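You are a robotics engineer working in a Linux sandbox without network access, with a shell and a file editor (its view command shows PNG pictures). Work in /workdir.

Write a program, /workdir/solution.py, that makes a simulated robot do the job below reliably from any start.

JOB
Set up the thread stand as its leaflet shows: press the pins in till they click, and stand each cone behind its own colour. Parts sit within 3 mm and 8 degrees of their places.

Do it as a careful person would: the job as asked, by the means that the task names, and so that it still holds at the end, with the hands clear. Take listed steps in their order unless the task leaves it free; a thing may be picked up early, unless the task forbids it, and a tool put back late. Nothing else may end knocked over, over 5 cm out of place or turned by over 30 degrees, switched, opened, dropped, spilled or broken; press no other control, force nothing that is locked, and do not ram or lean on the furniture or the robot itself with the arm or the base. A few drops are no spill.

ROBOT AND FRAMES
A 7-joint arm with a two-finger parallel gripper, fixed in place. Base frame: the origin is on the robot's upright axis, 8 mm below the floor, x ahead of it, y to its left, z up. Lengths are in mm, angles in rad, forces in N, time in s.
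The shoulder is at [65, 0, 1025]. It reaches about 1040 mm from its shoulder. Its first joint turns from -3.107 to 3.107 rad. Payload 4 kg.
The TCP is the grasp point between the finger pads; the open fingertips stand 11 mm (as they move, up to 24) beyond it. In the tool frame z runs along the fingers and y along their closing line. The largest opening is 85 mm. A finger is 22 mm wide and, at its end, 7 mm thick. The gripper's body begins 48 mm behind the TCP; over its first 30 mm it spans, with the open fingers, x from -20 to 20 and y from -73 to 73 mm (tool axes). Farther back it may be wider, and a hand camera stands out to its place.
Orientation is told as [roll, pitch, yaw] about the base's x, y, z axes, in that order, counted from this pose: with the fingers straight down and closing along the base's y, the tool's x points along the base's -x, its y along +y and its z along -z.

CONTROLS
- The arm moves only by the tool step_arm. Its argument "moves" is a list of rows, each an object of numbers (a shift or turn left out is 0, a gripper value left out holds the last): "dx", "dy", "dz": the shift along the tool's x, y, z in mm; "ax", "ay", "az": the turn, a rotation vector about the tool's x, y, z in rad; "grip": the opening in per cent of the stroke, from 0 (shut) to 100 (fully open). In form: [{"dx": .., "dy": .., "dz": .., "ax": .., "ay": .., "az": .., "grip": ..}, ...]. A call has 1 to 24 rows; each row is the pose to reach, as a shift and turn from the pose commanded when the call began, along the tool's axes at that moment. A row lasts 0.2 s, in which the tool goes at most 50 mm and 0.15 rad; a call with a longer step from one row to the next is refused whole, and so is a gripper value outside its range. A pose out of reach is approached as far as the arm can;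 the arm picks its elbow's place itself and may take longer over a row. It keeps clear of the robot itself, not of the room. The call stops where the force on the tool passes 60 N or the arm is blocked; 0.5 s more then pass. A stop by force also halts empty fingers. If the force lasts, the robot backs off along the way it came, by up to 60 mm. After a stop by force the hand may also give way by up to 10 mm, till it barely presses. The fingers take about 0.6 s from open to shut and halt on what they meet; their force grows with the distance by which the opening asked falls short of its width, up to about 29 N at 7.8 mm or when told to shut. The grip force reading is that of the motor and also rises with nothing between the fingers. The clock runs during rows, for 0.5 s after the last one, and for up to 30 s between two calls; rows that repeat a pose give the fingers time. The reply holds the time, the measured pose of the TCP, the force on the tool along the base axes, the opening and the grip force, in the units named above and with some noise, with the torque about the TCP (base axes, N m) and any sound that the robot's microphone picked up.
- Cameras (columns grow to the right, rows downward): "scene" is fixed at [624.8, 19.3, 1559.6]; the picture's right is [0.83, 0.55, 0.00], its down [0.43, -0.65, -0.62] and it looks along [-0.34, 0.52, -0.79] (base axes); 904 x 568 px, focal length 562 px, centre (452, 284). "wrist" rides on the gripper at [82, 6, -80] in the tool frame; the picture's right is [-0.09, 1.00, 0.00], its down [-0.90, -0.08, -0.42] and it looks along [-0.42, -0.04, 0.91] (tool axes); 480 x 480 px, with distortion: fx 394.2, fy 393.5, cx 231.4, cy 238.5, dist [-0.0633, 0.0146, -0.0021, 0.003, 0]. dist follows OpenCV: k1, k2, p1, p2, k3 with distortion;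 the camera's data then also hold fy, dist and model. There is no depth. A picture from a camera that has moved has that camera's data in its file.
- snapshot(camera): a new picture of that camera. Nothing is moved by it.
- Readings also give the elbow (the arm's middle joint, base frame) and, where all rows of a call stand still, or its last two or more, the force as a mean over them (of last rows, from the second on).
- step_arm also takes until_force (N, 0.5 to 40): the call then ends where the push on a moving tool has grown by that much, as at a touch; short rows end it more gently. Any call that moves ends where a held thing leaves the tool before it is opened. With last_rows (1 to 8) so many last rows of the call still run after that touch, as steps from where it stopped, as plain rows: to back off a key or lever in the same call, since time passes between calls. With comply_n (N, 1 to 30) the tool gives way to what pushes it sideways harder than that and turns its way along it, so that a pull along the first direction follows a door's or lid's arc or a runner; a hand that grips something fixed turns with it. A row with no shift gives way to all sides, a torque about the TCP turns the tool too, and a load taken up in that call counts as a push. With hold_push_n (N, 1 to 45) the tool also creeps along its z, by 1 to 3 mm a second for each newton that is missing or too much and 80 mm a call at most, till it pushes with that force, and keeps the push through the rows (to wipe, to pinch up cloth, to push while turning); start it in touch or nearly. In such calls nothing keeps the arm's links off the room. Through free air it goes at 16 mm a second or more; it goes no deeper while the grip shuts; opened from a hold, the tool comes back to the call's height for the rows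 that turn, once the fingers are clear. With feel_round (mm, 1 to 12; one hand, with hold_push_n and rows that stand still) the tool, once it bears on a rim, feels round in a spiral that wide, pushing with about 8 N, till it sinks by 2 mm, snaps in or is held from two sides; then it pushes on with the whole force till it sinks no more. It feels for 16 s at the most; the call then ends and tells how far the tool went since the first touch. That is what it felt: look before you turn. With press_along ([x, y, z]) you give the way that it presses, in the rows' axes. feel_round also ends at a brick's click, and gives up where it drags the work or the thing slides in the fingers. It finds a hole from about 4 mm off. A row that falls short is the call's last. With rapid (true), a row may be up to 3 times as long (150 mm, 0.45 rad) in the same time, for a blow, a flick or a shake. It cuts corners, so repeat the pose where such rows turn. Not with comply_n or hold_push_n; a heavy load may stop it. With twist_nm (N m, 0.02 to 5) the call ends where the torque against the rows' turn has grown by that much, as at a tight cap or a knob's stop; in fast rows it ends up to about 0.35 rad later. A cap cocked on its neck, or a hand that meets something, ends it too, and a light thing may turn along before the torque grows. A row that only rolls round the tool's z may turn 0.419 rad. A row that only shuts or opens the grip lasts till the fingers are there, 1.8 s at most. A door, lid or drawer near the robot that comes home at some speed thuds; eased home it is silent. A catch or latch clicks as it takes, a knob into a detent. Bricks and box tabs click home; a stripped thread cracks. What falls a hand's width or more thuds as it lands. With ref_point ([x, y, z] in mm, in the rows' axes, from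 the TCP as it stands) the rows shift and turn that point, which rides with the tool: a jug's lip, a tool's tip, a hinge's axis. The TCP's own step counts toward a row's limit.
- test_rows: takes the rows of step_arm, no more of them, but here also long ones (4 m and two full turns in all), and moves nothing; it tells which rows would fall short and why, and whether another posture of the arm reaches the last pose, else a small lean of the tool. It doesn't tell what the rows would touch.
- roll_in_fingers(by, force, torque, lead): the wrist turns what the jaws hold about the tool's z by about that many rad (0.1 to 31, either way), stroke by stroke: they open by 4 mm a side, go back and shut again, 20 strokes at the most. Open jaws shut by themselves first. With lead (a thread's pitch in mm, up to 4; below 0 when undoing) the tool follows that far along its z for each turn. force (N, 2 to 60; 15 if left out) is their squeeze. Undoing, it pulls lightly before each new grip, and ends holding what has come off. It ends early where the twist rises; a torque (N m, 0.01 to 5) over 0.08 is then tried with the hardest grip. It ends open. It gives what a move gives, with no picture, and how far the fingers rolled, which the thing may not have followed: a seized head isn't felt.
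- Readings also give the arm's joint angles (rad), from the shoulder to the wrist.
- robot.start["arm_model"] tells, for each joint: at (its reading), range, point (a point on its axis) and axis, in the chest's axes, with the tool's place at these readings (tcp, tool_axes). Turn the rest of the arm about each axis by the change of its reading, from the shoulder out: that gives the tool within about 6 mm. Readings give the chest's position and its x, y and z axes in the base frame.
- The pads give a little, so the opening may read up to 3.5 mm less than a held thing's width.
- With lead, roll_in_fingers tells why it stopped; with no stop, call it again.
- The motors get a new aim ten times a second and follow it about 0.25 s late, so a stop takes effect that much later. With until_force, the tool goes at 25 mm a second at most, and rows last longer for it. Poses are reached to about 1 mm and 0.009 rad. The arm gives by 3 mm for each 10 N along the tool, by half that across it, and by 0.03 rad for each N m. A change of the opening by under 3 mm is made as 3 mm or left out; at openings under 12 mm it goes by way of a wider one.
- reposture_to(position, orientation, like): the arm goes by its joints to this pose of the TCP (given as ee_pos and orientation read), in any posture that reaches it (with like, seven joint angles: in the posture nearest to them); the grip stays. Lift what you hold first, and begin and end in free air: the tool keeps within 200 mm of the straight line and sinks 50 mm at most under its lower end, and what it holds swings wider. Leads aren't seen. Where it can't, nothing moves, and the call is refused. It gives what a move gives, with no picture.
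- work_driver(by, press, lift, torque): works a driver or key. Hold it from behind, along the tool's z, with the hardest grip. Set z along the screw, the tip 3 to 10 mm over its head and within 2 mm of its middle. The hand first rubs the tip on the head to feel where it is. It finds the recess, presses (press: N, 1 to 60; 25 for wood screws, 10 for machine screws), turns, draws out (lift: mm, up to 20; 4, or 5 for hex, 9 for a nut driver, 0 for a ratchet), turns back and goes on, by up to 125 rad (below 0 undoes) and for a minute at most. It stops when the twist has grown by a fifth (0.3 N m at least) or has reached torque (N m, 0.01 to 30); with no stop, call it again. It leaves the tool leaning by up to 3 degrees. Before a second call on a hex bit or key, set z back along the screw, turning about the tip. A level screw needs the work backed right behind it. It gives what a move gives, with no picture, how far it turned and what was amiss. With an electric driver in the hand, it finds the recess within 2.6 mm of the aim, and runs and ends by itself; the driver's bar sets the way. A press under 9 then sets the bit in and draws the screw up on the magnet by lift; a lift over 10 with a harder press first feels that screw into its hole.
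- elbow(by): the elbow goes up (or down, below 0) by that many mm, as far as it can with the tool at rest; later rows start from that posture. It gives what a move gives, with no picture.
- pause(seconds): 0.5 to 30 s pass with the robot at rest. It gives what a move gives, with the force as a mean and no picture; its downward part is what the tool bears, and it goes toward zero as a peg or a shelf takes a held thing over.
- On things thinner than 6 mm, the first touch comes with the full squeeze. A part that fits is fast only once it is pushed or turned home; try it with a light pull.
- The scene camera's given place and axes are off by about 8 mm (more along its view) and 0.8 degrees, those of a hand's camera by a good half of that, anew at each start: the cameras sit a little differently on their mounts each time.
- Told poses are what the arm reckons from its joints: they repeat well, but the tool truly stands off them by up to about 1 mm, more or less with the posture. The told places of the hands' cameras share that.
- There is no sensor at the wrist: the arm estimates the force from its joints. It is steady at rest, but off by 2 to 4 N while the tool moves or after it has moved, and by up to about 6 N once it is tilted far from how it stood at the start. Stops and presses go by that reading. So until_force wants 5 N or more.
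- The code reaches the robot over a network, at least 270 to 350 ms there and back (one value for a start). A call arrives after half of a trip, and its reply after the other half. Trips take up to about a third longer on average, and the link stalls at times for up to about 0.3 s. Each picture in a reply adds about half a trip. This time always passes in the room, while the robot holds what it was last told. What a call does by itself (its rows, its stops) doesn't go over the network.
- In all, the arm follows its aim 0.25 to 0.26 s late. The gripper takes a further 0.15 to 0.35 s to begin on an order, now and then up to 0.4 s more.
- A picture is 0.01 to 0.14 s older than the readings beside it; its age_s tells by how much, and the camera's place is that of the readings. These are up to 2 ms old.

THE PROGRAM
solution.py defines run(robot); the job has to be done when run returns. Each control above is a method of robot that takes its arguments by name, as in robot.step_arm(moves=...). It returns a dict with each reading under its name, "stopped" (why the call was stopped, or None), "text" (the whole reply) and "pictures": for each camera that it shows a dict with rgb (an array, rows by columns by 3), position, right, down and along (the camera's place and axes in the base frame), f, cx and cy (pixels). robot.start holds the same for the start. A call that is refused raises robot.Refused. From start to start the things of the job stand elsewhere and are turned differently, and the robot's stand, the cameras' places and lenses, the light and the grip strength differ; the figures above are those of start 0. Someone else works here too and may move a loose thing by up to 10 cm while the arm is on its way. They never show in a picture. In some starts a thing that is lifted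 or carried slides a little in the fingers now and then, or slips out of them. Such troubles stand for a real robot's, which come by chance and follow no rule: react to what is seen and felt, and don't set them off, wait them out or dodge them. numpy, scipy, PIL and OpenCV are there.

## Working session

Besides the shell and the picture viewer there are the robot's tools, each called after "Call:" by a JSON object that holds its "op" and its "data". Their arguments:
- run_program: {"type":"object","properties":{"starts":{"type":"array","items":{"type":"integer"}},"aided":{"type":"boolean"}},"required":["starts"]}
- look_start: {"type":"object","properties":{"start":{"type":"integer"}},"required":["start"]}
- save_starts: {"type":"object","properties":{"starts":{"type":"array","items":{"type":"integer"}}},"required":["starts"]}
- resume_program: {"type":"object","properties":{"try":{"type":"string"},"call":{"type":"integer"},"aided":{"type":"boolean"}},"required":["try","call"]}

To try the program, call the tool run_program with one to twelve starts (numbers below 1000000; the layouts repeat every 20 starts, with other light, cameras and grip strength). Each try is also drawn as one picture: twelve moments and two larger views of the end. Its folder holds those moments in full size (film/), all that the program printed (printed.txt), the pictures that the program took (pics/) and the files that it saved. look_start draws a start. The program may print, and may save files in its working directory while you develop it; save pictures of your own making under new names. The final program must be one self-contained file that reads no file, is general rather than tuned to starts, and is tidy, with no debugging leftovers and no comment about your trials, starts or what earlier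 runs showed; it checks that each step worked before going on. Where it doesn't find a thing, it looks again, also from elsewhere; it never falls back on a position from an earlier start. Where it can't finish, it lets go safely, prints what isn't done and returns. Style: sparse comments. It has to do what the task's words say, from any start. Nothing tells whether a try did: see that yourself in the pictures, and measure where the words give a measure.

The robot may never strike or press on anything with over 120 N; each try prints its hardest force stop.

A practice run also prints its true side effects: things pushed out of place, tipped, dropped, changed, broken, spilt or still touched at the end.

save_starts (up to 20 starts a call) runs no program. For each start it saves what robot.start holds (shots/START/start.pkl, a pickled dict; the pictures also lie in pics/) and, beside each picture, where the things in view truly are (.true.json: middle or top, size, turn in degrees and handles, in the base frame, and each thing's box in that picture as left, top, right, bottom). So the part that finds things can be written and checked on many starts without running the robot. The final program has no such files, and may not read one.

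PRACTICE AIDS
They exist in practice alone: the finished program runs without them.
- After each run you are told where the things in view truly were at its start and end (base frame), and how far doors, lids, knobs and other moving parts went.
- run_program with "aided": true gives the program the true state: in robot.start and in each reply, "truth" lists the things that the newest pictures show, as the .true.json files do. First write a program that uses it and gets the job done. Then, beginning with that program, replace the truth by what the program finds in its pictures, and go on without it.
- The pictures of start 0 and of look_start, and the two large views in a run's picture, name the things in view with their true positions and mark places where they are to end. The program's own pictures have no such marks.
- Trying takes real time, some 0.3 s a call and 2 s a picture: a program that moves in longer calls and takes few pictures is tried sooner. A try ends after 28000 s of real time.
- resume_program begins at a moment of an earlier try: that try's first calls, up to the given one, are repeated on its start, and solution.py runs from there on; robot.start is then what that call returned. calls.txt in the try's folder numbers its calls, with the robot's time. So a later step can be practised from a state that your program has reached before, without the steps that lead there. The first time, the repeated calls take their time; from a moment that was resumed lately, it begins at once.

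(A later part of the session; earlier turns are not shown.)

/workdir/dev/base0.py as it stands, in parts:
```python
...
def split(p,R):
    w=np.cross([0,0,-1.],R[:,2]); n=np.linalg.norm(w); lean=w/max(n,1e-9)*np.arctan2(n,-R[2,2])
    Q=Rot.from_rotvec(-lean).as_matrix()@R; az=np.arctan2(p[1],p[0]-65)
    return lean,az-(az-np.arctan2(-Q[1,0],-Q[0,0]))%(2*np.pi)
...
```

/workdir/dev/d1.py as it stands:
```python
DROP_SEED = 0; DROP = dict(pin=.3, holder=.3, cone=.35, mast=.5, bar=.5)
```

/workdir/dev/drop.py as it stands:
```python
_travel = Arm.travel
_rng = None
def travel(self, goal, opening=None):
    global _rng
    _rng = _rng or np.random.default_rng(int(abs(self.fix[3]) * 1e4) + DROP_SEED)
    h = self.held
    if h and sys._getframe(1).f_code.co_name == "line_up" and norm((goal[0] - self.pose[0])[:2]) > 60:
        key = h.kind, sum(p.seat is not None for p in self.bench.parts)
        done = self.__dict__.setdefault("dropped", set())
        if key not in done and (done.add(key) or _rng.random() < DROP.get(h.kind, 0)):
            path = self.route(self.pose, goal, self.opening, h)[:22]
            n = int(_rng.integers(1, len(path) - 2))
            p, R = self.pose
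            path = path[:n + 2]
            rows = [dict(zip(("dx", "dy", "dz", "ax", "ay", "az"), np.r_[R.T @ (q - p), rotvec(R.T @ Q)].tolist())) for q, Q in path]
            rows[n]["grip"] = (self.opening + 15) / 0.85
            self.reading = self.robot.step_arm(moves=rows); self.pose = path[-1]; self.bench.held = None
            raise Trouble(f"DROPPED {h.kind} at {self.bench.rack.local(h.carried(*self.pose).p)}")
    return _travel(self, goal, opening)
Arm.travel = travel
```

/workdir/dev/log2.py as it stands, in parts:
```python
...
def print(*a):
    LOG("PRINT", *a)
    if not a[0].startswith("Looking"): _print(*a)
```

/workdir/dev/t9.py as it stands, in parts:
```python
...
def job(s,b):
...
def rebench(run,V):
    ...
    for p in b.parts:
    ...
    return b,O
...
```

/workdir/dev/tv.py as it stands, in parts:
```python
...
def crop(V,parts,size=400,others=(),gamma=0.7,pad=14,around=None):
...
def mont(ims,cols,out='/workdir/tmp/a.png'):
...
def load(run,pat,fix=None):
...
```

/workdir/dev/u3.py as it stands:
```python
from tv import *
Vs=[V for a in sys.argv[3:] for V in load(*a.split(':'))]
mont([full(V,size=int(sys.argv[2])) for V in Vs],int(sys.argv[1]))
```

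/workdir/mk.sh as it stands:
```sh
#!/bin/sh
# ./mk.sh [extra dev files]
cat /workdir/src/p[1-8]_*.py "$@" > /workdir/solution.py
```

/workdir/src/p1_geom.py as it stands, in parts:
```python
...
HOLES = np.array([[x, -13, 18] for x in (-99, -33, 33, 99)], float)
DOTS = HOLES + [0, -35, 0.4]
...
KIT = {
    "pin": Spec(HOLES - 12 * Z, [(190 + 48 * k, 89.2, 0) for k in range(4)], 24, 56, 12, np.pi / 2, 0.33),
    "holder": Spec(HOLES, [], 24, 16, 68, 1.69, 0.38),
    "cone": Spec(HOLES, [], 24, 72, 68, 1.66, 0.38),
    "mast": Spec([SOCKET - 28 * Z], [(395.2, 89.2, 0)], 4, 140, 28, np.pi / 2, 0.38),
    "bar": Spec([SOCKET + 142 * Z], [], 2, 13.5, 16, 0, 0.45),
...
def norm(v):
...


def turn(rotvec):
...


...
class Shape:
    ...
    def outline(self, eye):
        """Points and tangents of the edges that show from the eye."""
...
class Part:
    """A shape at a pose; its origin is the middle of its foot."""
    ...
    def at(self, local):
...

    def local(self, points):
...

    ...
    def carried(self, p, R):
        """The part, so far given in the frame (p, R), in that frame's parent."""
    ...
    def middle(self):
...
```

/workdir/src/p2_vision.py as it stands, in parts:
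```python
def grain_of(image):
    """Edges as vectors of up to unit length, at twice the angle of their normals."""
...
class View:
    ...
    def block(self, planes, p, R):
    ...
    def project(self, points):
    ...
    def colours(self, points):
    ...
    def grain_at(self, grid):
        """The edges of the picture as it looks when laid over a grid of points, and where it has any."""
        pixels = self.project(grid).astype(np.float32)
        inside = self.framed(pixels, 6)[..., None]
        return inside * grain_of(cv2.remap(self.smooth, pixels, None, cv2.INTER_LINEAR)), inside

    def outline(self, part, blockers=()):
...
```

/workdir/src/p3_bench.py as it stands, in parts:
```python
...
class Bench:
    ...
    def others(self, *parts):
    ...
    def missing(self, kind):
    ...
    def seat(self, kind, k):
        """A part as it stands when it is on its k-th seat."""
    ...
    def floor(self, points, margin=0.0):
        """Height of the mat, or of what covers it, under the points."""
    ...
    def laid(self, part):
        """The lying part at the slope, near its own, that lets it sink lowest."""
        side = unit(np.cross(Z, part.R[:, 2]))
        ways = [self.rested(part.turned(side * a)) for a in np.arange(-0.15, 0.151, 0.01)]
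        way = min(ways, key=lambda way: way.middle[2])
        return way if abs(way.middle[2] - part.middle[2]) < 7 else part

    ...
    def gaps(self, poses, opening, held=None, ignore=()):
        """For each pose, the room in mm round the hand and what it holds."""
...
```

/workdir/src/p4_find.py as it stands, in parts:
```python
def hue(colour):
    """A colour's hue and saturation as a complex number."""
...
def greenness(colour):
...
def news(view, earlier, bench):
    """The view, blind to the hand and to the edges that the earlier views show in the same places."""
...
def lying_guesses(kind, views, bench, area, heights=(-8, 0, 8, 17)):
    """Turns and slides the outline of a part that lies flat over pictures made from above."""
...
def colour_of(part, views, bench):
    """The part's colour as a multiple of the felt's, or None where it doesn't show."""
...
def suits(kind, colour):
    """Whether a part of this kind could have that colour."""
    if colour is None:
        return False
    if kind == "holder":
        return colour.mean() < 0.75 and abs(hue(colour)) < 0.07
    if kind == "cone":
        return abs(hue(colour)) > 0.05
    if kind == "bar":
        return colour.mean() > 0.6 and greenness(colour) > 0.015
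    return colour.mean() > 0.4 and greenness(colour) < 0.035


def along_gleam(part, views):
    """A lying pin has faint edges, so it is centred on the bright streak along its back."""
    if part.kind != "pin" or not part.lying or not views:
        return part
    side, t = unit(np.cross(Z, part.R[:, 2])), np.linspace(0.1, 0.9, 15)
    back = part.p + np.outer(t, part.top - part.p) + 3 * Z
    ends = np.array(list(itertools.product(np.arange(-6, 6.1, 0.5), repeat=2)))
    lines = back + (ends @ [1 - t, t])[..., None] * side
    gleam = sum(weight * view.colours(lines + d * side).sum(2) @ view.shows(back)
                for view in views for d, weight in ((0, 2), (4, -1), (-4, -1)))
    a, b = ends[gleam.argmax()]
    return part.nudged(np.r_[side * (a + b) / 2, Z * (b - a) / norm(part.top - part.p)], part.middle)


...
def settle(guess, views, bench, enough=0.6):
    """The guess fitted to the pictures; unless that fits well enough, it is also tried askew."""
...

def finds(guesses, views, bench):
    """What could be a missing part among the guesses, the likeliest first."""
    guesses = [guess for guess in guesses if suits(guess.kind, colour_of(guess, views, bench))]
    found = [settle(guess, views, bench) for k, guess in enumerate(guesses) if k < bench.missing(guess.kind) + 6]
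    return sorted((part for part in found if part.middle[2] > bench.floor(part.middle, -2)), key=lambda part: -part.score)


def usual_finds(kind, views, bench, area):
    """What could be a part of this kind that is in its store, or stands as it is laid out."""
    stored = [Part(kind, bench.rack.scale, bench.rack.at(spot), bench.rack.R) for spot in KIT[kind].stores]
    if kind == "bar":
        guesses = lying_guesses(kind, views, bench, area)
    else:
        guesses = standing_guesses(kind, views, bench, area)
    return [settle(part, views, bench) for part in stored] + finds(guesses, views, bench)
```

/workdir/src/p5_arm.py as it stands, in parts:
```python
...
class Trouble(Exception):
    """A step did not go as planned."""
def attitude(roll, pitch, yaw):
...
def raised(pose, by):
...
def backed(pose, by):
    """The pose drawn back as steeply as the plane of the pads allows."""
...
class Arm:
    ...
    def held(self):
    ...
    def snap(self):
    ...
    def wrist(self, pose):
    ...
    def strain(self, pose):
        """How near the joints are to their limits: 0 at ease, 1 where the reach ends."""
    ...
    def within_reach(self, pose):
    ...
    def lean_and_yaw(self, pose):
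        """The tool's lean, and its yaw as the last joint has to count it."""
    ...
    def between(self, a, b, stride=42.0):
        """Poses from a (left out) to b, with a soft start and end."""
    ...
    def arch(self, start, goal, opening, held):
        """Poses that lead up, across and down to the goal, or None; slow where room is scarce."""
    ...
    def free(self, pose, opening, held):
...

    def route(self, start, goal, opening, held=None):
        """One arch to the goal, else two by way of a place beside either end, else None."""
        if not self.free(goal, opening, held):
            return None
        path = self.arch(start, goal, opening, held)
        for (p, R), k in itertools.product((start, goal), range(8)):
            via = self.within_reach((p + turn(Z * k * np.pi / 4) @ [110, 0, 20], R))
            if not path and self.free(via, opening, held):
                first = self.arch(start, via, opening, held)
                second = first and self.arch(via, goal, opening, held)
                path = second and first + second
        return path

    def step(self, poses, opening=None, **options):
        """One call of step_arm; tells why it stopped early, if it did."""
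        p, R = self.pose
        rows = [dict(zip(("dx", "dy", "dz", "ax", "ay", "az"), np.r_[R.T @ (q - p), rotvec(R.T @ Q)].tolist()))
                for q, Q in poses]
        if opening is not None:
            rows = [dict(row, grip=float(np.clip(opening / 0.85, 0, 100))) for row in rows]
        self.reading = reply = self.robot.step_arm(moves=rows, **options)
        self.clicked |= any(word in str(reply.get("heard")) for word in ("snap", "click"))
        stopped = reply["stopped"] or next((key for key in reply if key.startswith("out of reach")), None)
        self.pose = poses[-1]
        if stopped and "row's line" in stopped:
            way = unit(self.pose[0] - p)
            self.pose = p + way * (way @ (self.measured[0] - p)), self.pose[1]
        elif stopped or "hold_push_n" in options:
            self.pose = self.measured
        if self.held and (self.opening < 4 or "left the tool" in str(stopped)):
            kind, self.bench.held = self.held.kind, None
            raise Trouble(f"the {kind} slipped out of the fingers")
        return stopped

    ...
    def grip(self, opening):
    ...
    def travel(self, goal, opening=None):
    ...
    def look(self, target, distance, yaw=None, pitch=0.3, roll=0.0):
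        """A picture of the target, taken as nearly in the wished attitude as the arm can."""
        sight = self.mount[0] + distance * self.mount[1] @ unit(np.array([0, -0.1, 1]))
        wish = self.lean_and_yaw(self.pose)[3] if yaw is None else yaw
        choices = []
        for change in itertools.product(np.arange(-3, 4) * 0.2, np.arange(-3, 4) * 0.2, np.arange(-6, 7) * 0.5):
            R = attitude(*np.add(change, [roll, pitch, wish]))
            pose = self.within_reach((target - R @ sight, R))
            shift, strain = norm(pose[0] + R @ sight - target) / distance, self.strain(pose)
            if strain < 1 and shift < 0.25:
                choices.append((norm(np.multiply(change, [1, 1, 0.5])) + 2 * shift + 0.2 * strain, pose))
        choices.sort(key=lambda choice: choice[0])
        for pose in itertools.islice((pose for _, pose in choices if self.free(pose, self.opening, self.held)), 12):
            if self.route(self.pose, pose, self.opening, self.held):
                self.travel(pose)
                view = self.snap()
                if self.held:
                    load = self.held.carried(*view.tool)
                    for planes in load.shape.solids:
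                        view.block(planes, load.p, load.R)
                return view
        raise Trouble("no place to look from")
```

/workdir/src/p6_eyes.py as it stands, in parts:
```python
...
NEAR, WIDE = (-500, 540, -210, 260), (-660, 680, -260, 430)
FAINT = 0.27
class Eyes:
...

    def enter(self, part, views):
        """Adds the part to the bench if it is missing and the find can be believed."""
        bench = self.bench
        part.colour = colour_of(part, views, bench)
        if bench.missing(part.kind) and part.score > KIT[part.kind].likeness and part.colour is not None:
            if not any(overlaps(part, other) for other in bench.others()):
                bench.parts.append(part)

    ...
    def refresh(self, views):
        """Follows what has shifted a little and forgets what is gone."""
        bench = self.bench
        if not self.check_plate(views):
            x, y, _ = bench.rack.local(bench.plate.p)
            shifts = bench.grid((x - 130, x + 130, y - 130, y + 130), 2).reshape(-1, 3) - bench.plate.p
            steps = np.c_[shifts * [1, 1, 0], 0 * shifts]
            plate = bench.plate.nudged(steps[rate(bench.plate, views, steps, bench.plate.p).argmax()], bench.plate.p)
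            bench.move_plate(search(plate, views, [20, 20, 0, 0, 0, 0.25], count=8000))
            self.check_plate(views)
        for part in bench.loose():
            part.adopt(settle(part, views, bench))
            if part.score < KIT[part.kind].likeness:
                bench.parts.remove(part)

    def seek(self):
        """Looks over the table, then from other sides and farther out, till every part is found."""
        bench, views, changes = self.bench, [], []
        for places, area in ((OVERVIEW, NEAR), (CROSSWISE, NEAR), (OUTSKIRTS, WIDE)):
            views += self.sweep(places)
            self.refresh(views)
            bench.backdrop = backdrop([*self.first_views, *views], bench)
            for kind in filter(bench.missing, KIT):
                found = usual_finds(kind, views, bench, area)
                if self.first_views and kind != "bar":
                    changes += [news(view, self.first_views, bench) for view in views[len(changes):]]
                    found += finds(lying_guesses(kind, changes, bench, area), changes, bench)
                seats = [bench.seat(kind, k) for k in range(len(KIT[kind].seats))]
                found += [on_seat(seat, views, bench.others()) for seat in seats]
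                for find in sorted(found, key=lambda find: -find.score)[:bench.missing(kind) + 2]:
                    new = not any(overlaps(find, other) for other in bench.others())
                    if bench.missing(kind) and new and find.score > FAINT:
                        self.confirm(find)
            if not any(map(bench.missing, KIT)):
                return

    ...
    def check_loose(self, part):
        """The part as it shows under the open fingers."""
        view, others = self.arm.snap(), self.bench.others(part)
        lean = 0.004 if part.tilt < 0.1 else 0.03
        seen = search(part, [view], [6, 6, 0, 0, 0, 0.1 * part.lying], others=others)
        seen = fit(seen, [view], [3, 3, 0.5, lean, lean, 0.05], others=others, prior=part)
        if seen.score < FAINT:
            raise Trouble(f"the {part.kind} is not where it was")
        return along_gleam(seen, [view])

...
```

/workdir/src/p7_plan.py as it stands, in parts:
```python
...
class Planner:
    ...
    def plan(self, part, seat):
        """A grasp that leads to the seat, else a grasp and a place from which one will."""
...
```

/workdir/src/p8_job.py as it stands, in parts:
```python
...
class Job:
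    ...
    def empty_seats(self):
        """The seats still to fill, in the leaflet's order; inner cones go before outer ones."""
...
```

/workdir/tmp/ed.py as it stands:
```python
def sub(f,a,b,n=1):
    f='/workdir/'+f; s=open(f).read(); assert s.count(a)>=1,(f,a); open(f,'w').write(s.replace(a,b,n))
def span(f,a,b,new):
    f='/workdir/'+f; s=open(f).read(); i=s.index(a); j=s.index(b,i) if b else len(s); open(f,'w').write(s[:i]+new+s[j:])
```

View /workdir/tmp/a.png

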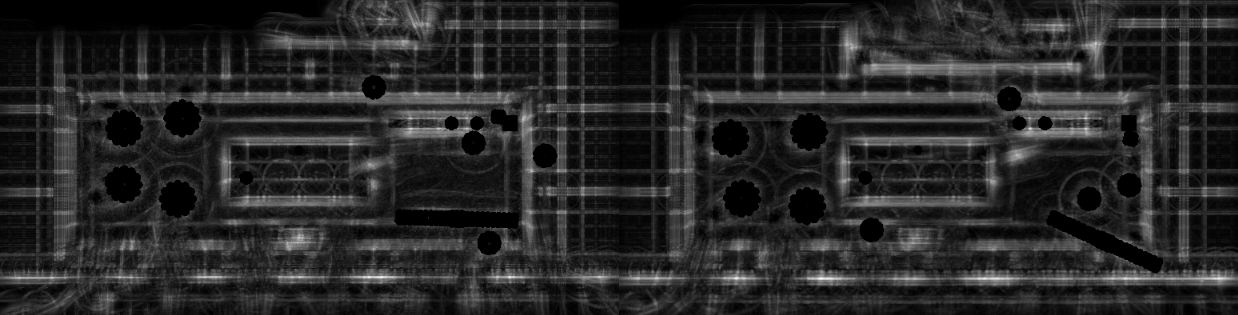

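```bash
cd /workdir && python - <<'E'
import sys; sys.path.insert(0,'/workdir/tmp')
from ed import *
sub('src/p2_vision.py','''        return inside * grain_of(cv2.remap(self.smooth, pixels, None, cv2.INTER_LINEAR)), inside
''','''        image, heed = (cv2.remap(layer, pixels, None, cv2.INTER_LINEAR) for layer in (self.smooth, self.heed))
        return inside * heed[..., None] * grain_of(image), inside
''')
E
cd dev; cat > t12.py <<'E'
from t9 import *
CASES=[('015_start4',15,'pin'),('015_start7',22,'pin'),('017_start8',16,'pin'),('017_start6',103,'cone'),('017_start6',89,'cone'),('017_start6',16,'pin'),('017_start2',16,'pin'),('017_start2',40,'pin'),('017_start5',17,'pin'),('017_start5',44,'pin')]
def views(run,a,n): return [V for k in range(a,a+n) for V in load(run,'v%03d_s*'%k)]
def err(f,Vs):
    T=[t for V in Vs for t in V.truth if f.kind in t['name'].split()[-1]]; t=min(T,key=lambda t:norm(f.middle-t['centre'])); return t['centre']-f.middle
def tryplan(j,f):
    b=j.bench; t=time.time(); b.parts.append(f); k=[k for kind,k in j.empty_seats() if kind==f.kind][0]
    try:
        g,rest=j.planner.plan(f,b.seat(f.kind,k)); r='c%.1f w%.0f/%.0f lean %.0f gap %.1f %s'%(g.cost,g.width,g.opening,np.degrees(np.arccos(-g.pose[1][2,2])),b.gaps([g.pose],g.opening,ignore=[f])[0],'REST' if rest else '')
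        r+=' noroute'*(j.arm.route(j.arm.pose,backed(g.pose,60),g.opening) is None)
    except Trouble as e: r='NONE'
    b.parts.remove(f); return r+' %.0fs'%(time.time()-t)
if __name__=='__main__':
  for run,a,kind in CASES[int(sys.argv[1])::2]:
    Vs=views(run,a,7); b,O=rebench(run,Vs[0]); O=O+load(run,'v00*plate',Vs[0].st['fix']); t=time.time(); N=[news(V,O,b) for V in Vs]
    F=finds(lying_guesses(kind,N,b,NEAR),N,b)
    print(run,a,len(Vs),' | '.join('%.2f t%.0f %s'%(f.score,np.degrees(f.tilt),err(f,Vs).round(1)) for f in F[:2]),tryplan(job(run[9:],b),F[0]))
E
export OMP_NUM_THREADS=1; python t12.py 0 > /tmp/a & python t12.py 1; wait; cat /tmp/a
cat > t13.py <<'E'
from t12 import *
V=load('017_start2','v069*')[0]; b,O=rebench('017_start2',V); j=job(2,b); A=j.arm
A.pose=(np.array([188.9,473.2,840.8]),attitude(0.007,-0.731,-0.905)); print(A.strain(A.pose),A.lean_and_yaw(A.pose),A.wrist(A.pose))
g=O[0].tool; print(A.strain(g),A.lean_and_yaw(g))
for rise in (0,100):
  z=g[0][2]+rise; a=raised(A.pose,z-A.pose[0][2]); print(np.array([A.strain(A.within_reach(p)) for p in A.between(A.pose,a)])); print(np.array([A.strain(A.within_reach(p)) for p in A.between(a,raised(g,rise))]))
E
python t13.py
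```

```text
015_start7 22 5 0.53 t90 [ 0.3 -1.3 -0.2] | 0.38 t103 [-197.9 -157.1   40.1] c3.9 w10/25 lean 42 gap 5.2  6s
017_start6 103 7 0.46 t84 [ 0.2 -0.4  1. ] | 0.34 t77 [-10.4  28.5  -4.4] c1.6 w43/58 lean 22 gap 9.0  1s
017_start6 16 7 0.33 t89 [ 0.4  1.3 -0.5] | 0.24 t96 [-30.3 -44.5  -3.9] c4.9 w9/17 lean 30 gap 3.8  6s
017_start2 40 7 0.58 t99 [-0.6 -1.2  0.9] | 0.45 t90 [ 0.1 -0.4  0.3] c3.5 w10/25 lean 30 gap 5.4  6s
017_start5 44 7 0.44 t90 [ 1.1  0.5 -1.4] | 0.32 t88 [ 428.  -130.    44.1] c3.8 w9/24 lean 42 gap 5.0  4s
015_start4 15 3 0.48 t90 [-1.3  1.3  0.4] | 0.44 t87 [-112.5 -177.9   38.6] c8.2 w9/46 lean 55 gap 10.1  5s
017_start8 16 7 0.39 t91 [-168.3 -133.5    7.4] | 0.31 t84 [-214.7 -119.1    3.8] NONE 34s
017_start6 89 7 0.45 t95 [ 0.8 -0.2  0.4] | 0.37 t106 [334.1  82.   30.9] c2.9 w40/55 lean 15 gap 16.6  1s
017_start2 16 7 0.58 t98 [-0.7 -0.9  0.8] | 0.42 t81 [ -87.2 -223.9   36.4] c3.5 w10/25 lean 42 gap 5.2  6s
017_start5 17 7 0.44 t90 [ 1.1  0.7 -1.3] | 0.32 t87 [ 426.9 -129.8   43.5] c3.9 w9/24 lean 42 gap 5.0  5s
0 [-0.57 -0.46  0.   -0.9 ] [ -6.04 634.61  46.79]
0 [ 0.47 -0.27  0.   -2.43]
[0.   0.16 0.45 0.77 1.12 1.31]
[1.25 1.11 0.96 0.78 0.59 0.44 0.41 0.36 0.31 0.25 0.18 0.1  0.02 0.   0.   0.   0.  ]
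[0.   0.13 0.41 0.7  1.02 1.37 1.76 2.21 2.43]
[2.36 2.21 2.06 1.9  1.73 1.55 1.37 1.18 0.99 0.97 0.9  0.83 0.74 0.65 0.56 0.46 0.41]
```

```bash
cd /workdir && python - <<'E'
import sys; sys.path.insert(0,'/workdir/tmp')
from ed import *
sub('src/p3_bench.py',"key=lambda way: way.middle[2])","key=lambda way: way.middle[2] + 10 * abs(way.tilt - part.tilt))")
span('src/p5_arm.py',"    def route(self","    def step(self",'''    def detours(self, pose):
        p, R = pose
        upright = attitude(0, 0, self.lean_and_yaw(pose)[3])
        return [(p + 30 * Z, upright)] + [(p + turn(Z * k * np.pi / 4) @ [110, 0, 20], R) for k in range(8)]

    def route(self, start, goal, opening, held=None):
        """One arch to the goal, else two by way of a pose near either end, else None."""
        if not self.free(goal, opening, held):
            return None
        path = self.arch(start, goal, opening, held)
        for via in map(self.within_reach, self.detours(start) + self.detours(goal)):
            if not path and self.free(via, opening, held):
                first = self.arch(start, via, opening, held)
                second = first and self.arch(via, goal, opening, held)
                path = second and first + second
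        return path

''')
E
cd dev; cat > t13.py <<'E'
from t12 import *
V=load('017_start2','v069*')[0]; b,O=rebench('017_start2',V); j=job(2,b); A=j.arm
A.pose=(np.array([188.9,473.2,840.8]),attitude(0.007,-0.731,-0.905)); print(len(A.route(A.pose,O[0].tool,25)))
ims=[]
for run,a,kind in [CASES[k] for k in (2,6,8,4)]:
    Vs=views(run,a,7); b,O=rebench(run,Vs[0]); O=O+load(run,'v00*plate',Vs[0].st['fix']); N=[news(V,O,b) for V in Vs]
    for f in finds(lying_guesses(kind,N,b,NEAR),N,b)[:3]:
        n=[len(V.outline(f,b.others())[0]) for V in Vs]; print(run,'%.2f'%f.score,b.rack.local(f.middle).round(),n,colour_of(f,N,b))
        ims.append(crop(Vs[np.argmax(n)],[f],250,pad=30))
mont(ims,6)
E
OMP_NUM_THREADS=1 python t13.py
```

```text
32
017_start8 0.39 [122. 285.  -2.] [0, 2, 0, 4, 0, 0, 31] [0.94 0.88 0.84]
017_start8 0.31 [163. 312.   1.] [0, 0, 0, 2, 0, 0, 57] [1.33 1.28 1.27]
017_start8 0.30 [133. 313.  -3.] [0, 0, 0, 0, 0, 0, 57] [0.71 0.59 0.71]
017_start2 0.58 [134.  12.  23.] [0, 0, 57, 47, 56, 23, 0] [1.47 1.46 1.5 ]
017_start2 0.42 [160. 303.   3.] [0, 0, 0, 0, 0, 0, 41] [0.79 0.83 0.73]
017_start2 0.42 [214. 292.  -2.] [0, 0, 0, 0, 0, 8, 57] [1.   0.98 0.92]
017_start5 0.44 [186.  30.   5.] [0, 31, 57, 55, 56, 57, 0] [1.24 1.28 1.31]
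017_start5 0.32 [-531. -197.   -1.] [57, 0, 0, 0, 0, 0, 0] [1.03 1.03 0.74]
017_start5 0.27 [180.  71.   7.] [0, 9, 35, 34, 36, 44, 16] [0.93 0.94 0.92]
017_start6 0.45 [-138.  -95.   23.] [113, 118, 103, 75, 0, 0, 0] [0.8  0.55 0.95]
017_start6 0.37 [-494. -248.   22.] [101, 0, 0, 0, 0, 0, 0] [1.   0.92 0.82]
017_start6 0.21 [-134.  -52.   40.] [103, 111, 119, 0, 0, 0, 0] [0.9  0.64 1.04]
```

View /workdir/tmp/a.png

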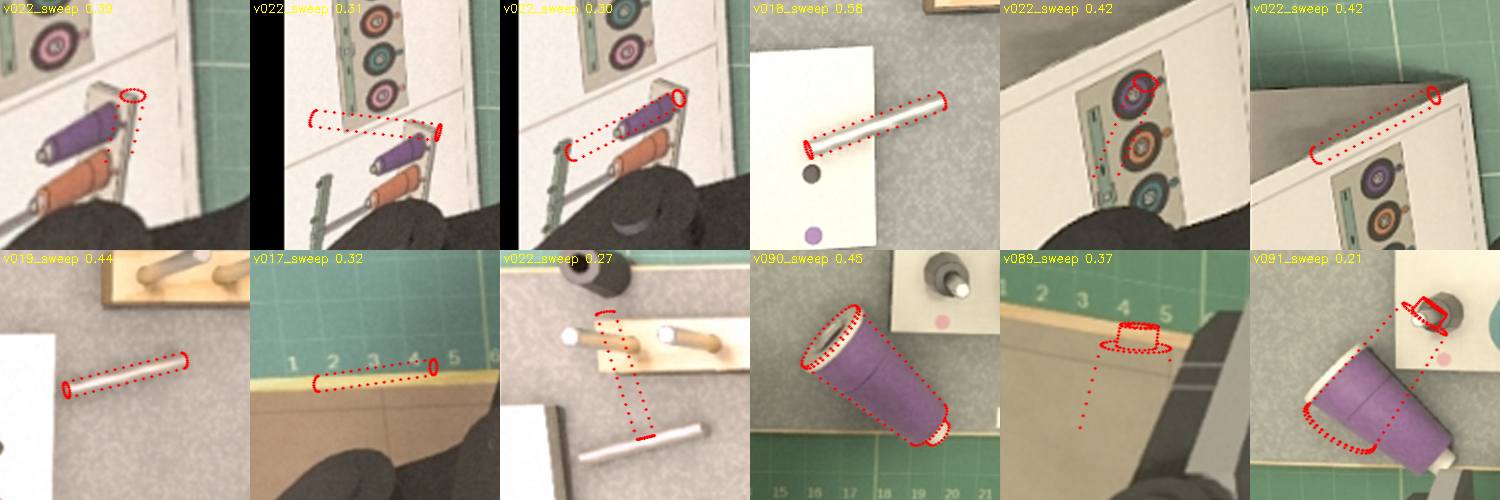

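```bash
cd /workdir && python - <<'E'
import sys; sys.path.insert(0,'/workdir/tmp')
from ed import *
span('src/p5_arm.py',"        for pose in itertools.islice((pose for _, pose in choices",'        raise Trouble("no place to look','''        opening = self.opening if self.held else 85
        for pose in itertools.islice((pose for _, pose in choices if self.free(pose, opening, self.held)), 12):
            if self.route(self.pose, pose, self.opening, self.held):
                self.travel(pose)
                if self.opening < 80 and not self.held:
                    self.grip(85)
                view = self.snap()
                if self.held:
                    load = self.held.carried(*view.tool)
                    for planes in load.shape.solids:
                        view.block(planes, load.p, load.R)
                return view
''')
sub('src/p4_find.py',"    return colour.mean() > 0.4 and greenness(colour) < 0.035","    return colour.mean() > 0.4 and greenness(colour) < 0.04 and abs(hue(colour)) < 0.08")
sub('src/p6_eyes.py','''    def enter(self, part, views):
        """Adds the part to the bench if it is missing and the find can be believed."""
        bench = self.bench
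        part.colour = colour_of(part, views, bench)
        if bench.missing(part.kind) and part.score > KIT[part.kind].likeness and part.colour is not None:''','''    def enter(self, part, views):
        """Adds the part to the bench if it is missing and the find can be believed."""
        bench = self.bench
        part.colour = colour_of(part, views, bench)
        if bench.missing(part.kind) and part.score > likeness(part) and part.colour is not None:''')
sub('src/p6_eyes.py',"if part.score < KIT[part.kind].likeness:","if part.score < likeness(part):")
sub('src/p6_eyes.py',"and new and find.score > FAINT:","and new and find.score > 0.7 * likeness(find):")
sub('src/p6_eyes.py','''        if seen.score < FAINT:
            raise Trouble(f"the {part.kind} is not''','''        if seen.score < min(FAINT, 0.7 * likeness(part) + 0.04):
            raise Trouble(f"the {part.kind} is not''')
sub('src/p4_find.py',"def along_gleam(",'''def likeness(part):
    """The least score of a true find."""
    return 0.2 if part.kind == "pin" and part.lying else KIT[part.kind].likeness


def along_gleam(''')
E
cd dev; cat > t13.py <<'E'
from t12 import *
for run,a,kind,xy in (('017_start8',16,'pin',(105,65)),('017_start2',40,'pin',(375,65)),('017_start5',44,'pin',None))[int(sys.argv[1])::2]:
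    Vs=views(run,a,7); b,O=rebench(run,Vs[0]); O=O+load(run,'v00*plate',Vs[0].st['fix']); N=[news(V,O,b) for V in Vs]
    c=xy or b.rack.local(np.array([459,590,751]))
    f=finds(lying_guesses(kind,N,b,(c[0]-1,c[0]+1,c[1]-1,c[1]+1)),N,b)[0]
    print(run,'%.2f'%f.score,err(f,Vs),b.rack.local(f.p),b.rack.local(f.top),abs(hue(colour_of(f,N,b))),tryplan(job(run[9:],b),f))
    pickle.dump((f.scale,f.p,f.R),open(f'/workdir/tmp/hard{run[9:]}.pkl','wb'))
    if not xy: bd=b.rack.local(b.backdrop); m=(bd[:,2]<-3)&(abs(bd[:,0]-c[0])<50); print(bd[m][:,:2].T.round())
E
export OMP_NUM_THREADS=1; python t13.py 0 > /tmp/a & python t13.py 1; wait; cat /tmp/a
```

```text
017_start2 0.45 [ 0.18 -0.46  0.36] [385.26  28.23   5.03] [358.31 103.55   5.  ] 0.008039563155194699 c4.9 w10/25 lean 15 gap 5.5  2s
017_start8 0.29 [-0.88  0.81  0.09] [158.    66.64   5.21] [78.21 72.47  5.  ] 0.007527689770619991 c6.5 w80/85 lean 15 gap 11.6 REST 23s
017_start5 0.26 [-30.24 -10.5   -2.14] [123.39 178.78  -3.04] [124.3  258.71   0.09] 0.020733379342154697 NONE 28s
[[ 62.  70.  78.  86.  94. 102. 110. 118. 126. 134. 142. 150.]
 [196. 196. 196. 196. 196. 196. 196. 196. 196. 196. 196. 196.]]
```

```bash
cd /workdir/dev; cat > t13.py <<'E'
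from t12 import *
run,a,kind='017_start5',44,'pin'
Vs=views(run,a,7); b,O=rebench(run,Vs[0]); O=O+load(run,'v00*plate',Vs[0].st['fix']); N=[news(V,O,b) for V in Vs]
c=b.rack.local(np.array([459,590,751])); print(c)
G=lying_guesses(kind,N,b,(c[0]-21,c[0]+21,c[1]-1,c[1]+1)); k=int(np.argmin([norm(err(g,Vs)) for g in G])); g=G[k]; col=colour_of(g,N,b); f=settle(g,N,b)
print(k,err(g,Vs),col,suits(kind,col),'%.2f'%f.score,err(f,Vs),b.rack.local(f.p),b.rack.local(f.top),tryplan(job(5,b),f))
pickle.dump((f.scale,f.p,f.R),open(f'/workdir/tmp/hard5.pkl','wb'))
S=sorted(range(7),key=lambda i:-len(Vs[i].outline(f,b.others())[0]))[:3]; ims=[crop(Vs[i],[f],250,pad=25) for i in S]
for i in S: N[i].rgb=np.repeat(norm(N[i].grain)[...,None]*255,3,2).astype('f4'); ims.append(crop(N[i],[f],250,pad=25))
mont(ims,6)
E
OMP_NUM_THREADS=1 python t13.py
```

```text
[106.64 189.78  -3.72]
0 [ 7.21  6.34 -0.69] [0.56 0.76 0.72] False 0.45 [ 1.01  1.44 -0.91] [ 66.81 187.78  -3.01] [146.81 188.09  -2.53] c4.3 w76/85 lean 22 gap 4.0 REST 25s
```

View /workdir/tmp/a.png

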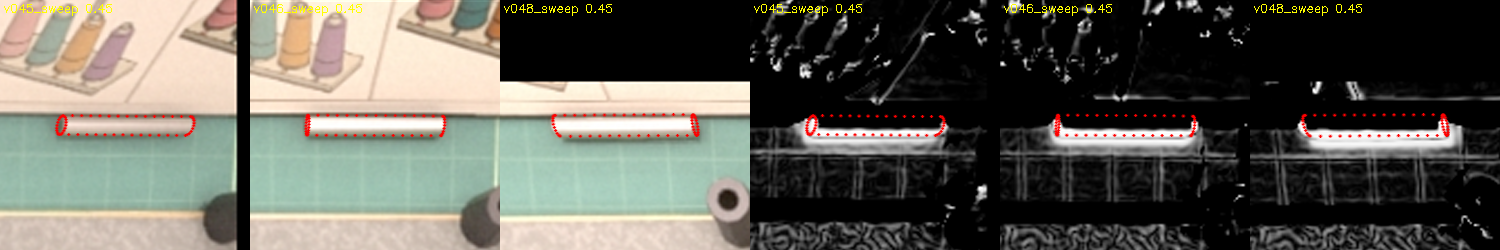

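```bash
cd /workdir && python - <<'E'
import sys; sys.path.insert(0,'/workdir/tmp')
from ed import *
span('src/p4_find.py',"def finds(","def usual_finds",'''def finds(guesses, views, bench):
    """What could be a missing part among the guesses, the likeliest first."""
    def credible(part):
        return part.middle[2] > bench.floor(part.middle, -2) and suits(part.kind, colour_of(part, views, bench))

    guesses = guesses[:2] + list(filter(credible, guesses[2:]))
    found = [settle(guess, views, bench) for k, guess in enumerate(guesses) if k < bench.missing(guess.kind) + 7]
    return sorted(filter(credible, found), key=lambda part: -part.score)


''')
sub('dev/drop.py',"np.random.default_rng(int(abs(self.fix[3]) * 1e4) + DROP_SEED)","np.random.default_rng(int(abs(self.mount[0][0]) * 1e4) + DROP_SEED)")
E
echo "DROP_SEED = 0; DROP = dict(pin=.25, holder=.3, cone=.3, mast=.5, bar=.5)" > dev/d1.py; ./mk.sh dev/log.py dev/log2.py dev/drop.py dev/d1.py; python -c "import solution" && rm -f log.txt
```

```text
(no output)
```

Call:
{"op": "run_program", "data": {"starts": [2,5,6,8,10,14], "aided": true}}

```text
start 2: the program ran to its end; ended at 3133 s after 1427 calls; force stops 0; side effects: none; picture: runs/018_start2/film.png
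truly, at the start (base frame, mm): cone holder middle [584.0, 214.0, 761.0], turned -6.0 degrees; pink thread cone middle [152.0, 842.0, 807.0], turned -175.0 degrees; cone holder middle [490.0, 534.0, 761.0], turned -162.0 degrees; teal thread cone middle [112.0, 688.0, 807.0], turned 150.0 degrees; cone holder middle [398.0, 196.0, 769.0], turned 33.0 degrees; orange thread cone middle [232.0, 770.0, 807.0], turned -5.0 degrees; cone holder middle [522.0, 330.0, 769.0], turned -79.0 degrees; purple thread cone middle [73.0, 780.0, 807.0], turned 43.0 degrees; square mast middle [587.0, 324.0, 844.0], turned 124.0 degrees; guide bar middle [396.0, 269.0, 767.0], turned -53.0 degrees; cone pin middle [468.0, 456.0, 793.0], turned -88.0 degrees; cone pin middle [497.0, 419.0, 793.0], turned -150.0 degrees; cone pin middle [526.0, 383.0, 793.0], turned -127.0 degrees; cone pin middle [554.0, 347.0, 793.0], turned 93.0 degrees; thread stand base middle [287.0, 546.0, 776.0], turned -52.0 degrees; thread stand project board middle [287.0, 546.0, 765.0], turned -52.0 degrees
truly, at the end (base frame, mm): pink thread cone middle [218.0, 616.0, 825.0], turned 69.0 degrees; teal thread cone middle [260.0, 567.0, 825.0], turned 141.0 degrees; orange thread cone middle [298.0, 516.0, 825.0], turned 90.0 degrees; purple thread cone middle [337.0, 468.0, 825.0], turned 45.0 degrees; square mast middle [317.0, 572.0, 861.0], turned 128.0 degrees; guide bar middle [139.0, 739.0, 763.0], turned 38.0 degrees; thread stand base middle [287.0, 549.0, 776.0], turned -52.0 degrees; thread stand project board middle [287.0, 548.0, 765.0], turned -52.0 degrees; thread stand leaflet middle [557.0, 735.0, 879.0], turned -52.0 degrees
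Stopped: too many tries. Not in place: 1 x bar.

start 5: the program ran to its end; ended at 1811 s after 737 calls; force stops 0; side effects: none; picture: runs/018_start5/film.png
truly, at the start (base frame, mm): cone holder middle [135.0, 491.0, 768.0], turned 7.0 degrees; pink thread cone middle [47.0, 778.0, 806.0], turned -140.0 degrees; cone holder middle [473.0, 511.0, 768.0], turned 24.0 degrees; teal thread cone middle [75.0, 599.0, 806.0], turned 54.0 degrees; cone holder middle [467.0, 283.0, 768.0], turned -12.0 degrees; orange thread cone middle [161.0, 697.0, 806.0], turned 103.0 degrees; cone holder middle [538.0, 255.0, 768.0], turned -170.0 degrees; purple thread cone middle [-6.0, 684.0, 806.0], turned 141.0 degrees; square mast middle [593.0, 317.0, 842.0], turned 127.0 degrees; guide bar middle [440.0, 207.0, 766.0], turned -64.0 degrees; cone pin middle [459.0, 466.0, 792.0], turned -66.0 degrees; cone pin middle [494.0, 437.0, 792.0], turned -113.0 degrees; cone pin middle [529.0, 407.0, 792.0], turned -146.0 degrees; cone pin middle [564.0, 378.0, 792.0], turned -79.0 degrees
truly, at the end (base frame, mm): pink thread cone middle [185.0, 570.0, 823.0], turned -103.0 degrees; teal thread cone middle [234.0, 531.0, 823.0], turned 60.0 degrees; orange thread cone middle [281.0, 489.0, 823.0], turned -10.0 degrees; purple thread cone middle [331.0, 448.0, 823.0], turned 147.0 degrees; square mast middle [290.0, 547.0, 859.0], turned 140.0 degrees; guide bar middle [80.0, 683.0, 762.0], turned 140.0 degrees; thread stand base middle [266.0, 518.0, 775.0], turned -40.0 degrees; thread stand project board middle [265.0, 518.0, 764.0], turned -40.0 degrees; thread stand leaflet middle [521.0, 672.0, 879.0], turned -40.0 degrees
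Stopped: too many tries. Not in place: 1 x bar.

start 6: the program ran to its end; ended at 1298 s after 376 calls; force stops 0; side effects: none; picture: runs/018_start6/film.png
truly, at the start (base frame, mm): cone holder middle [141.0, 499.0, 768.0], turned -5.0 degrees; pink thread cone middle [96.0, 814.0, 805.0], turned -85.0 degrees; cone holder middle [205.0, 339.0, 760.0], turned 149.0 degrees; teal thread cone middle [95.0, 663.0, 805.0], turned 147.0 degrees; cone holder middle [387.0, 201.0, 768.0], turned -64.0 degrees; orange thread cone middle [154.0, 742.0, 805.0], turned 66.0 degrees; cone holder middle [445.0, 261.0, 768.0], turned 94.0 degrees; purple thread cone middle [17.0, 753.0, 805.0], turned 27.0 degrees; square mast middle [562.0, 284.0, 841.0], turned 139.0 degrees; guide bar middle [458.0, 334.0, 766.0], turned -48.0 degrees; cone pin middle [421.0, 448.0, 791.0], turned -94.0 degrees; cone pin middle [451.0, 414.0, 791.0], turned 135.0 degrees; cone pin middle [480.0, 379.0, 791.0], turned -11.0 degrees; cone pin middle [509.0, 345.0, 791.0], turned 3.0 degrees; thread stand base middle [241.0, 529.0, 775.0], turned -50.0 degrees; thread stand project board middle [241.0, 529.0, 764.0], turned -50.0 degrees
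truly, at the end (base frame, mm): cone holder middle [141.0, 499.0, 768.0], turned -5.0 degrees; pink thread cone middle [96.0, 814.0, 805.0], turned -85.0 degrees; cone holder middle [205.0, 339.0, 760.0], turned 149.0 degrees; teal thread cone middle [95.0, 663.0, 805.0], turned 147.0 degrees; cone holder middle [387.0, 201.0, 768.0], turned -64.0 degrees; orange thread cone middle [154.0, 742.0, 805.0], turned 66.0 degrees; cone holder middle [445.0, 261.0, 768.0], turned 94.0 degrees; purple thread cone middle [17.0, 753.0, 805.0], turned 27.0 degrees; square mast middle [562.0, 284.0, 841.0], turned 139.0 degrees; guide bar middle [458.0, 334.0, 766.0], turned -48.0 degrees; cone pin middle [171.0, 593.0, 797.0], turned -79.0 degrees; cone pin middle [212.0, 546.0, 797.0], turned 136.0 degrees; cone pin middle [252.0, 499.0, 797.0], turned -10.0 degrees; cone pin middle [316.0, 371.0, 758.0], turned 37.0 degrees; thread stand leaflet middle [477.0, 772.0, 879.0], turned -41.0 degrees; thread stand base middle [241.0, 529.0, 775.0], turned -50.0 degrees
Stopped: too many tries. Not in place: 1 x pin, 4 x holder, 4 x cone, 1 x mast, 1 x bar.

start 8: the program ran to its end; ended at 1436 s after 434 calls; force stops 0; side effects: none; picture: runs/018_start8/film.png
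truly, at the start (base frame, mm): cone holder middle [522.0, 551.0, 748.0], turned -79.0 degrees; pink thread cone middle [204.0, 791.0, 796.0], turned 50.0 degrees; cone holder middle [464.0, 519.0, 756.0], turned -128.0 degrees; teal thread cone middle [194.0, 637.0, 796.0], turned -158.0 degrees; cone holder middle [591.0, 166.0, 756.0], turned 81.0 degrees; orange thread cone middle [297.0, 703.0, 796.0], turned 108.0 degrees; cone holder middle [558.0, 274.0, 756.0], turned 13.0 degrees; purple thread cone middle [142.0, 737.0, 796.0], turned -89.0 degrees; square mast middle [670.0, 239.0, 833.0], turned 131.0 degrees; guide bar middle [464.0, 164.0, 754.0], turned -102.0 degrees; cone pin middle [565.0, 398.0, 781.0], turned -20.0 degrees; cone pin middle [595.0, 361.0, 781.0], turned -86.0 degrees; cone pin middle [626.0, 325.0, 781.0], turned -22.0 degrees; cone pin middle [656.0, 288.0, 781.0], turned -125.0 degrees; thread stand base middle [375.0, 486.0, 764.0], turned -50.0 degrees; thread stand project board middle [375.0, 486.0, 752.0], turned -50.0 degrees
truly, at the end (base frame, mm): cone holder middle [522.0, 551.0, 748.0], turned -79.0 degrees; pink thread cone middle [204.0, 791.0, 796.0], turned 50.0 degrees; teal thread cone middle [193.0, 637.0, 796.0], turned -158.0 degrees; cone holder middle [591.0, 166.0, 756.0], turned 81.0 degrees; orange thread cone middle [297.0, 703.0, 796.0], turned 108.0 degrees; cone holder middle [558.0, 274.0, 756.0], turned 13.0 degrees; purple thread cone middle [142.0, 737.0, 796.0], turned -89.0 degrees; guide bar middle [464.0, 164.0, 754.0], turned -102.0 degrees; cone pin middle [303.0, 554.0, 787.0], turned -20.0 degrees; cone pin middle [344.0, 504.0, 787.0], turned -85.0 degrees; cone pin middle [387.0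, 453.0, 787.0], turned -21.0 degrees
Stopped: too many tries. Not in place: 1 x pin, 4 x holder, 4 x cone, 1 x mast, 1 x bar.

start 10: the program ran to its end; ended at 1481 s after 445 calls; force stops 0; side effects: none; picture: runs/018_start10/film.png
truly, at the start (base frame, mm): cone holder middle [272.0, 501.0, 757.0], turned -158.0 degrees; pink thread cone middle [222.0, 849.0, 795.0], turned -23.0 degrees; cone holder middle [321.0, 445.0, 757.0], turned 12.0 degrees; teal thread cone middle [203.0, 678.0, 795.0], turned -31.0 degrees; cone holder middle [664.0, 406.0, 757.0], turned -67.0 degrees; orange thread cone middle [302.0, 750.0, 795.0], turned -30.0 degrees; cone holder middle [611.0, 302.0, 757.0], turned 90.0 degrees; purple thread cone middle [129.0, 764.0, 795.0], turned -60.0 degrees; square mast middle [657.0, 325.0, 831.0], turned 146.0 degrees; guide bar middle [462.0, 260.0, 755.0], turned -180.0 degrees; cone pin middle [557.0, 465.0, 780.0], turned 173.0 degrees; cone pin middle [586.0, 430.0, 780.0], turned 68.0 degrees; cone pin middle [615.0, 395.0, 780.0], turned 88.0 degrees; cone pin middle [644.0, 360.0, 780.0], turned 3.0 degrees; thread stand base middle [377.0, 549.0, 764.0], turned -50.0 degrees; thread stand project board middle [377.0, 549.0, 753.0], turned -50.0 degrees
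truly, at the end (base frame, mm): cone holder middle [361.0, 448.0, 756.0], turned 161.0 degrees; pink thread cone middle [222.0, 849.0, 795.0], turned -23.0 degrees; cone holder middle [388.0, 518.0, 774.0], turned 12.0 degrees; teal thread cone middle [203.0, 678.0, 795.0], turned -31.0 degrees; cone holder middle [308.0, 613.0, 774.0], turned -41.0 degrees; orange thread cone middle [302.0, 750.0, 795.0], turned -30.0 degrees; cone holder middle [348.0, 566.0, 774.0], turned 120.0 degrees; purple thread cone middle [129.0, 764.0, 795.0], turned -60.0 degrees; square mast middle [657.0, 325.0, 831.0], turned 146.0 degrees; guide bar middle [462.0, 260.0, 755.0], turned -180.0 degrees; cone pin middle [308.0, 613.0, 786.0], turned 173.0 degrees; cone pin middle [348.0, 565.0, 786.0], turned 67.0 degrees; cone pin middle [388.0, 517.0, 786.0], turned 88.0 degrees; cone pin middle [428.0, 470.0, 786.0], turned 2.0 degrees
Stopped: too many tries. Not in place: 1 x holder, 4 x cone, 1 x mast, 1 x bar.

start 14: the program ran to its end; ended at 130 s after 56 calls; force stops 0; side effects: none; picture: runs/018_start14/film.png
truly, at the start (base frame, mm): cone holder middle [457.0, 565.0, 759.0], turned 56.0 degrees; pink thread cone middle [54.0, 746.0, 804.0], turned -67.0 degrees; cone holder middle [299.0, 380.0, 766.0], turned -16.0 degrees; teal thread cone middle [100.0, 591.0, 804.0], turned 9.0 degrees; cone holder middle [577.0, 266.0, 766.0], turned 70.0 degrees; orange thread cone middle [161.0, 697.0, 804.0], turned 43.0 degrees; cone holder middle [435.0, 204.0, 763.0], turned -77.0 degrees; purple thread cone middle [5.0, 687.0, 804.0], turned 145.0 degrees; square mast middle [601.0, 328.0, 839.0], turned 152.0 degrees; guide bar middle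 [493.0, 232.0, 765.0], turned -75.0 degrees; cone pin middle [465.0, 469.0, 790.0], turned -44.0 degrees; cone pin middle [500.0, 441.0, 790.0], turned -27.0 degrees; cone pin middle [535.0, 413.0, 790.0], turned -162.0 degrees; cone pin middle [570.0, 385.0, 790.0], turned 146.0 degrees; thread stand base middle [274.0, 515.0, 774.0], turned -39.0 degrees; thread stand project board middle [274.0, 514.0, 763.0], turned -39.0 degrees
truly, at the end (base frame, mm): cone holder middle [457.0, 565.0, 759.0], turned 56.0 degrees; pink thread cone middle [54.0, 746.0, 804.0], turned -67.0 degrees; cone holder middle [299.0, 380.0, 766.0], turned -16.0 degrees; teal thread cone middle [100.0, 591.0, 804.0], turned 9.0 degrees; cone holder middle [577.0, 266.0, 766.0], turned 70.0 degrees; orange thread cone middle [161.0, 697.0, 804.0], turned 43.0 degrees; cone holder middle [435.0, 204.0, 763.0], turned -77.0 degrees; purple thread cone middle [5.0, 687.0, 804.0], turned 145.0 degrees; square mast middle [601.0, 328.0, 839.0], turned 152.0 degrees; guide bar middle [493.0, 232.0, 765.0], turned -75.0 degrees; cone pin middle [465.0, 469.0, 790.0], turned -44.0 degrees; cone pin middle [500.0, 441.0, 790.0], turned -27.0 degrees; cone pin middle [535.0, 413.0, 790.0], turned -162.0 degrees; cone pin middle [570.0, 385.0, 790.0], turned 146.0 degrees
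Stopped: the stand's base was not found. Not in place: 4 x pin, 4 x holder, 4 x cone, 1 x mast, 1 x bar.
```

```bash
cd /workdir; ls runs/018_start14 | head -8 | tr '\n' ' '; cd dev; python u3.py 3 400 '018_start14:v00[0-2]*'; cat > t13.py <<'E'
from tv import *
view=load('018_start14','v000*')[0]
grey = view.smooth.max(2)
paper = cv2.morphologyEx(grey, cv2.MORPH_CLOSE, cv2.getStructuringElement(cv2.MORPH_ELLIPSE, (29, 29)))
plate=Part('plate',.94,[274,515,752],turn(Z*np.radians(-39)))
px=view.project(plate.at(HOLES)); print(px)
for x,y in px.astype(int): print(grey[y-10:y+11,x-10:x+11].min(),paper[y,x],((grey<0.6*paper)[y-10:y+11,x-10:x+11]).sum())
print(view.colours(plate.at(DOTS)))
E
python t13.py
```

```text
calls.txt film film.png log.txt pics printed.txt solution.py v000_sight_plate.pkl [[339.79 141.75]
 [318.92 189.49]
 [298.91 235.07]
 [279.81 278.38]]
122.658195 254.98958 26
148.85947 254.97795 3
141.92007 254.97632 7
107.24144 254.98743 22
[[254.38 252.34 253.17]
 [243.54 250.75 244.98]
 [252.08 244.65 221.8 ]
 [234.88 208.15 230.34]]
```

View /workdir/tmp/a.png

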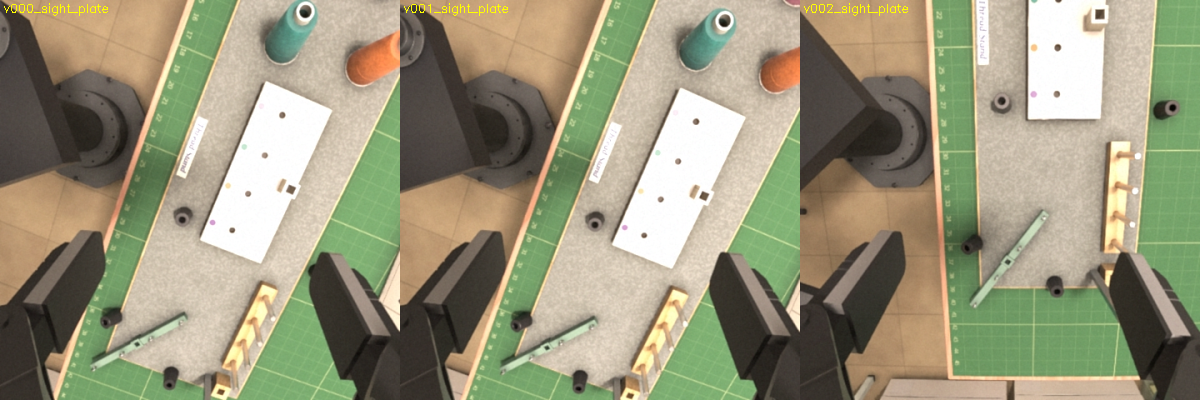

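Call:
{"op": "save_starts", "data": {"starts": [100,101,102,103,104,105,106,107,108,109,110,111,112,113,114,115,116,117,118,119]}}

```text
shots/100: start.pkl, pics/000_scene.true.json, pics/000_wrist.true.json
shots/101: start.pkl, pics/000_scene.true.json, pics/000_wrist.true.json
shots/102: start.pkl, pics/000_scene.true.json, pics/000_wrist.true.json
shots/103: start.pkl, pics/000_scene.true.json, pics/000_wrist.true.json
shots/104: start.pkl, pics/000_scene.true.json, pics/000_wrist.true.json
shots/105: start.pkl, pics/000_scene.true.json, pics/000_wrist.true.json
shots/106: start.pkl, pics/000_scene.true.json, pics/000_wrist.true.json
shots/107: start.pkl, pics/000_scene.true.json, pics/000_wrist.true.json
shots/108: start.pkl, pics/000_scene.true.json, pics/000_wrist.true.json
shots/109: start.pkl, pics/000_scene.true.json, pics/000_wrist.true.json
shots/110: start.pkl, pics/000_scene.true.json, pics/000_wrist.true.json
shots/111: start.pkl, pics/000_scene.true.json, pics/000_wrist.true.json
shots/112: start.pkl, pics/000_scene.true.json, pics/000_wrist.true.json
shots/113: start.pkl, pics/000_scene.true.json, pics/000_wrist.true.json
shots/114: start.pkl, pics/000_scene.true.json, pics/000_wrist.true.json
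shots/115: start.pkl, pics/000_scene.true.json, pics/000_wrist.true.json
shots/116: start.pkl, pics/000_scene.true.json, pics/000_wrist.true.json
shots/117: start.pkl, pics/000_scene.true.json, pics/000_wrist.true.json
shots/118: start.pkl, pics/000_scene.true.json, pics/000_wrist.true.json
shots/119: start.pkl, pics/000_scene.true.json, pics/000_wrist.true.json
```

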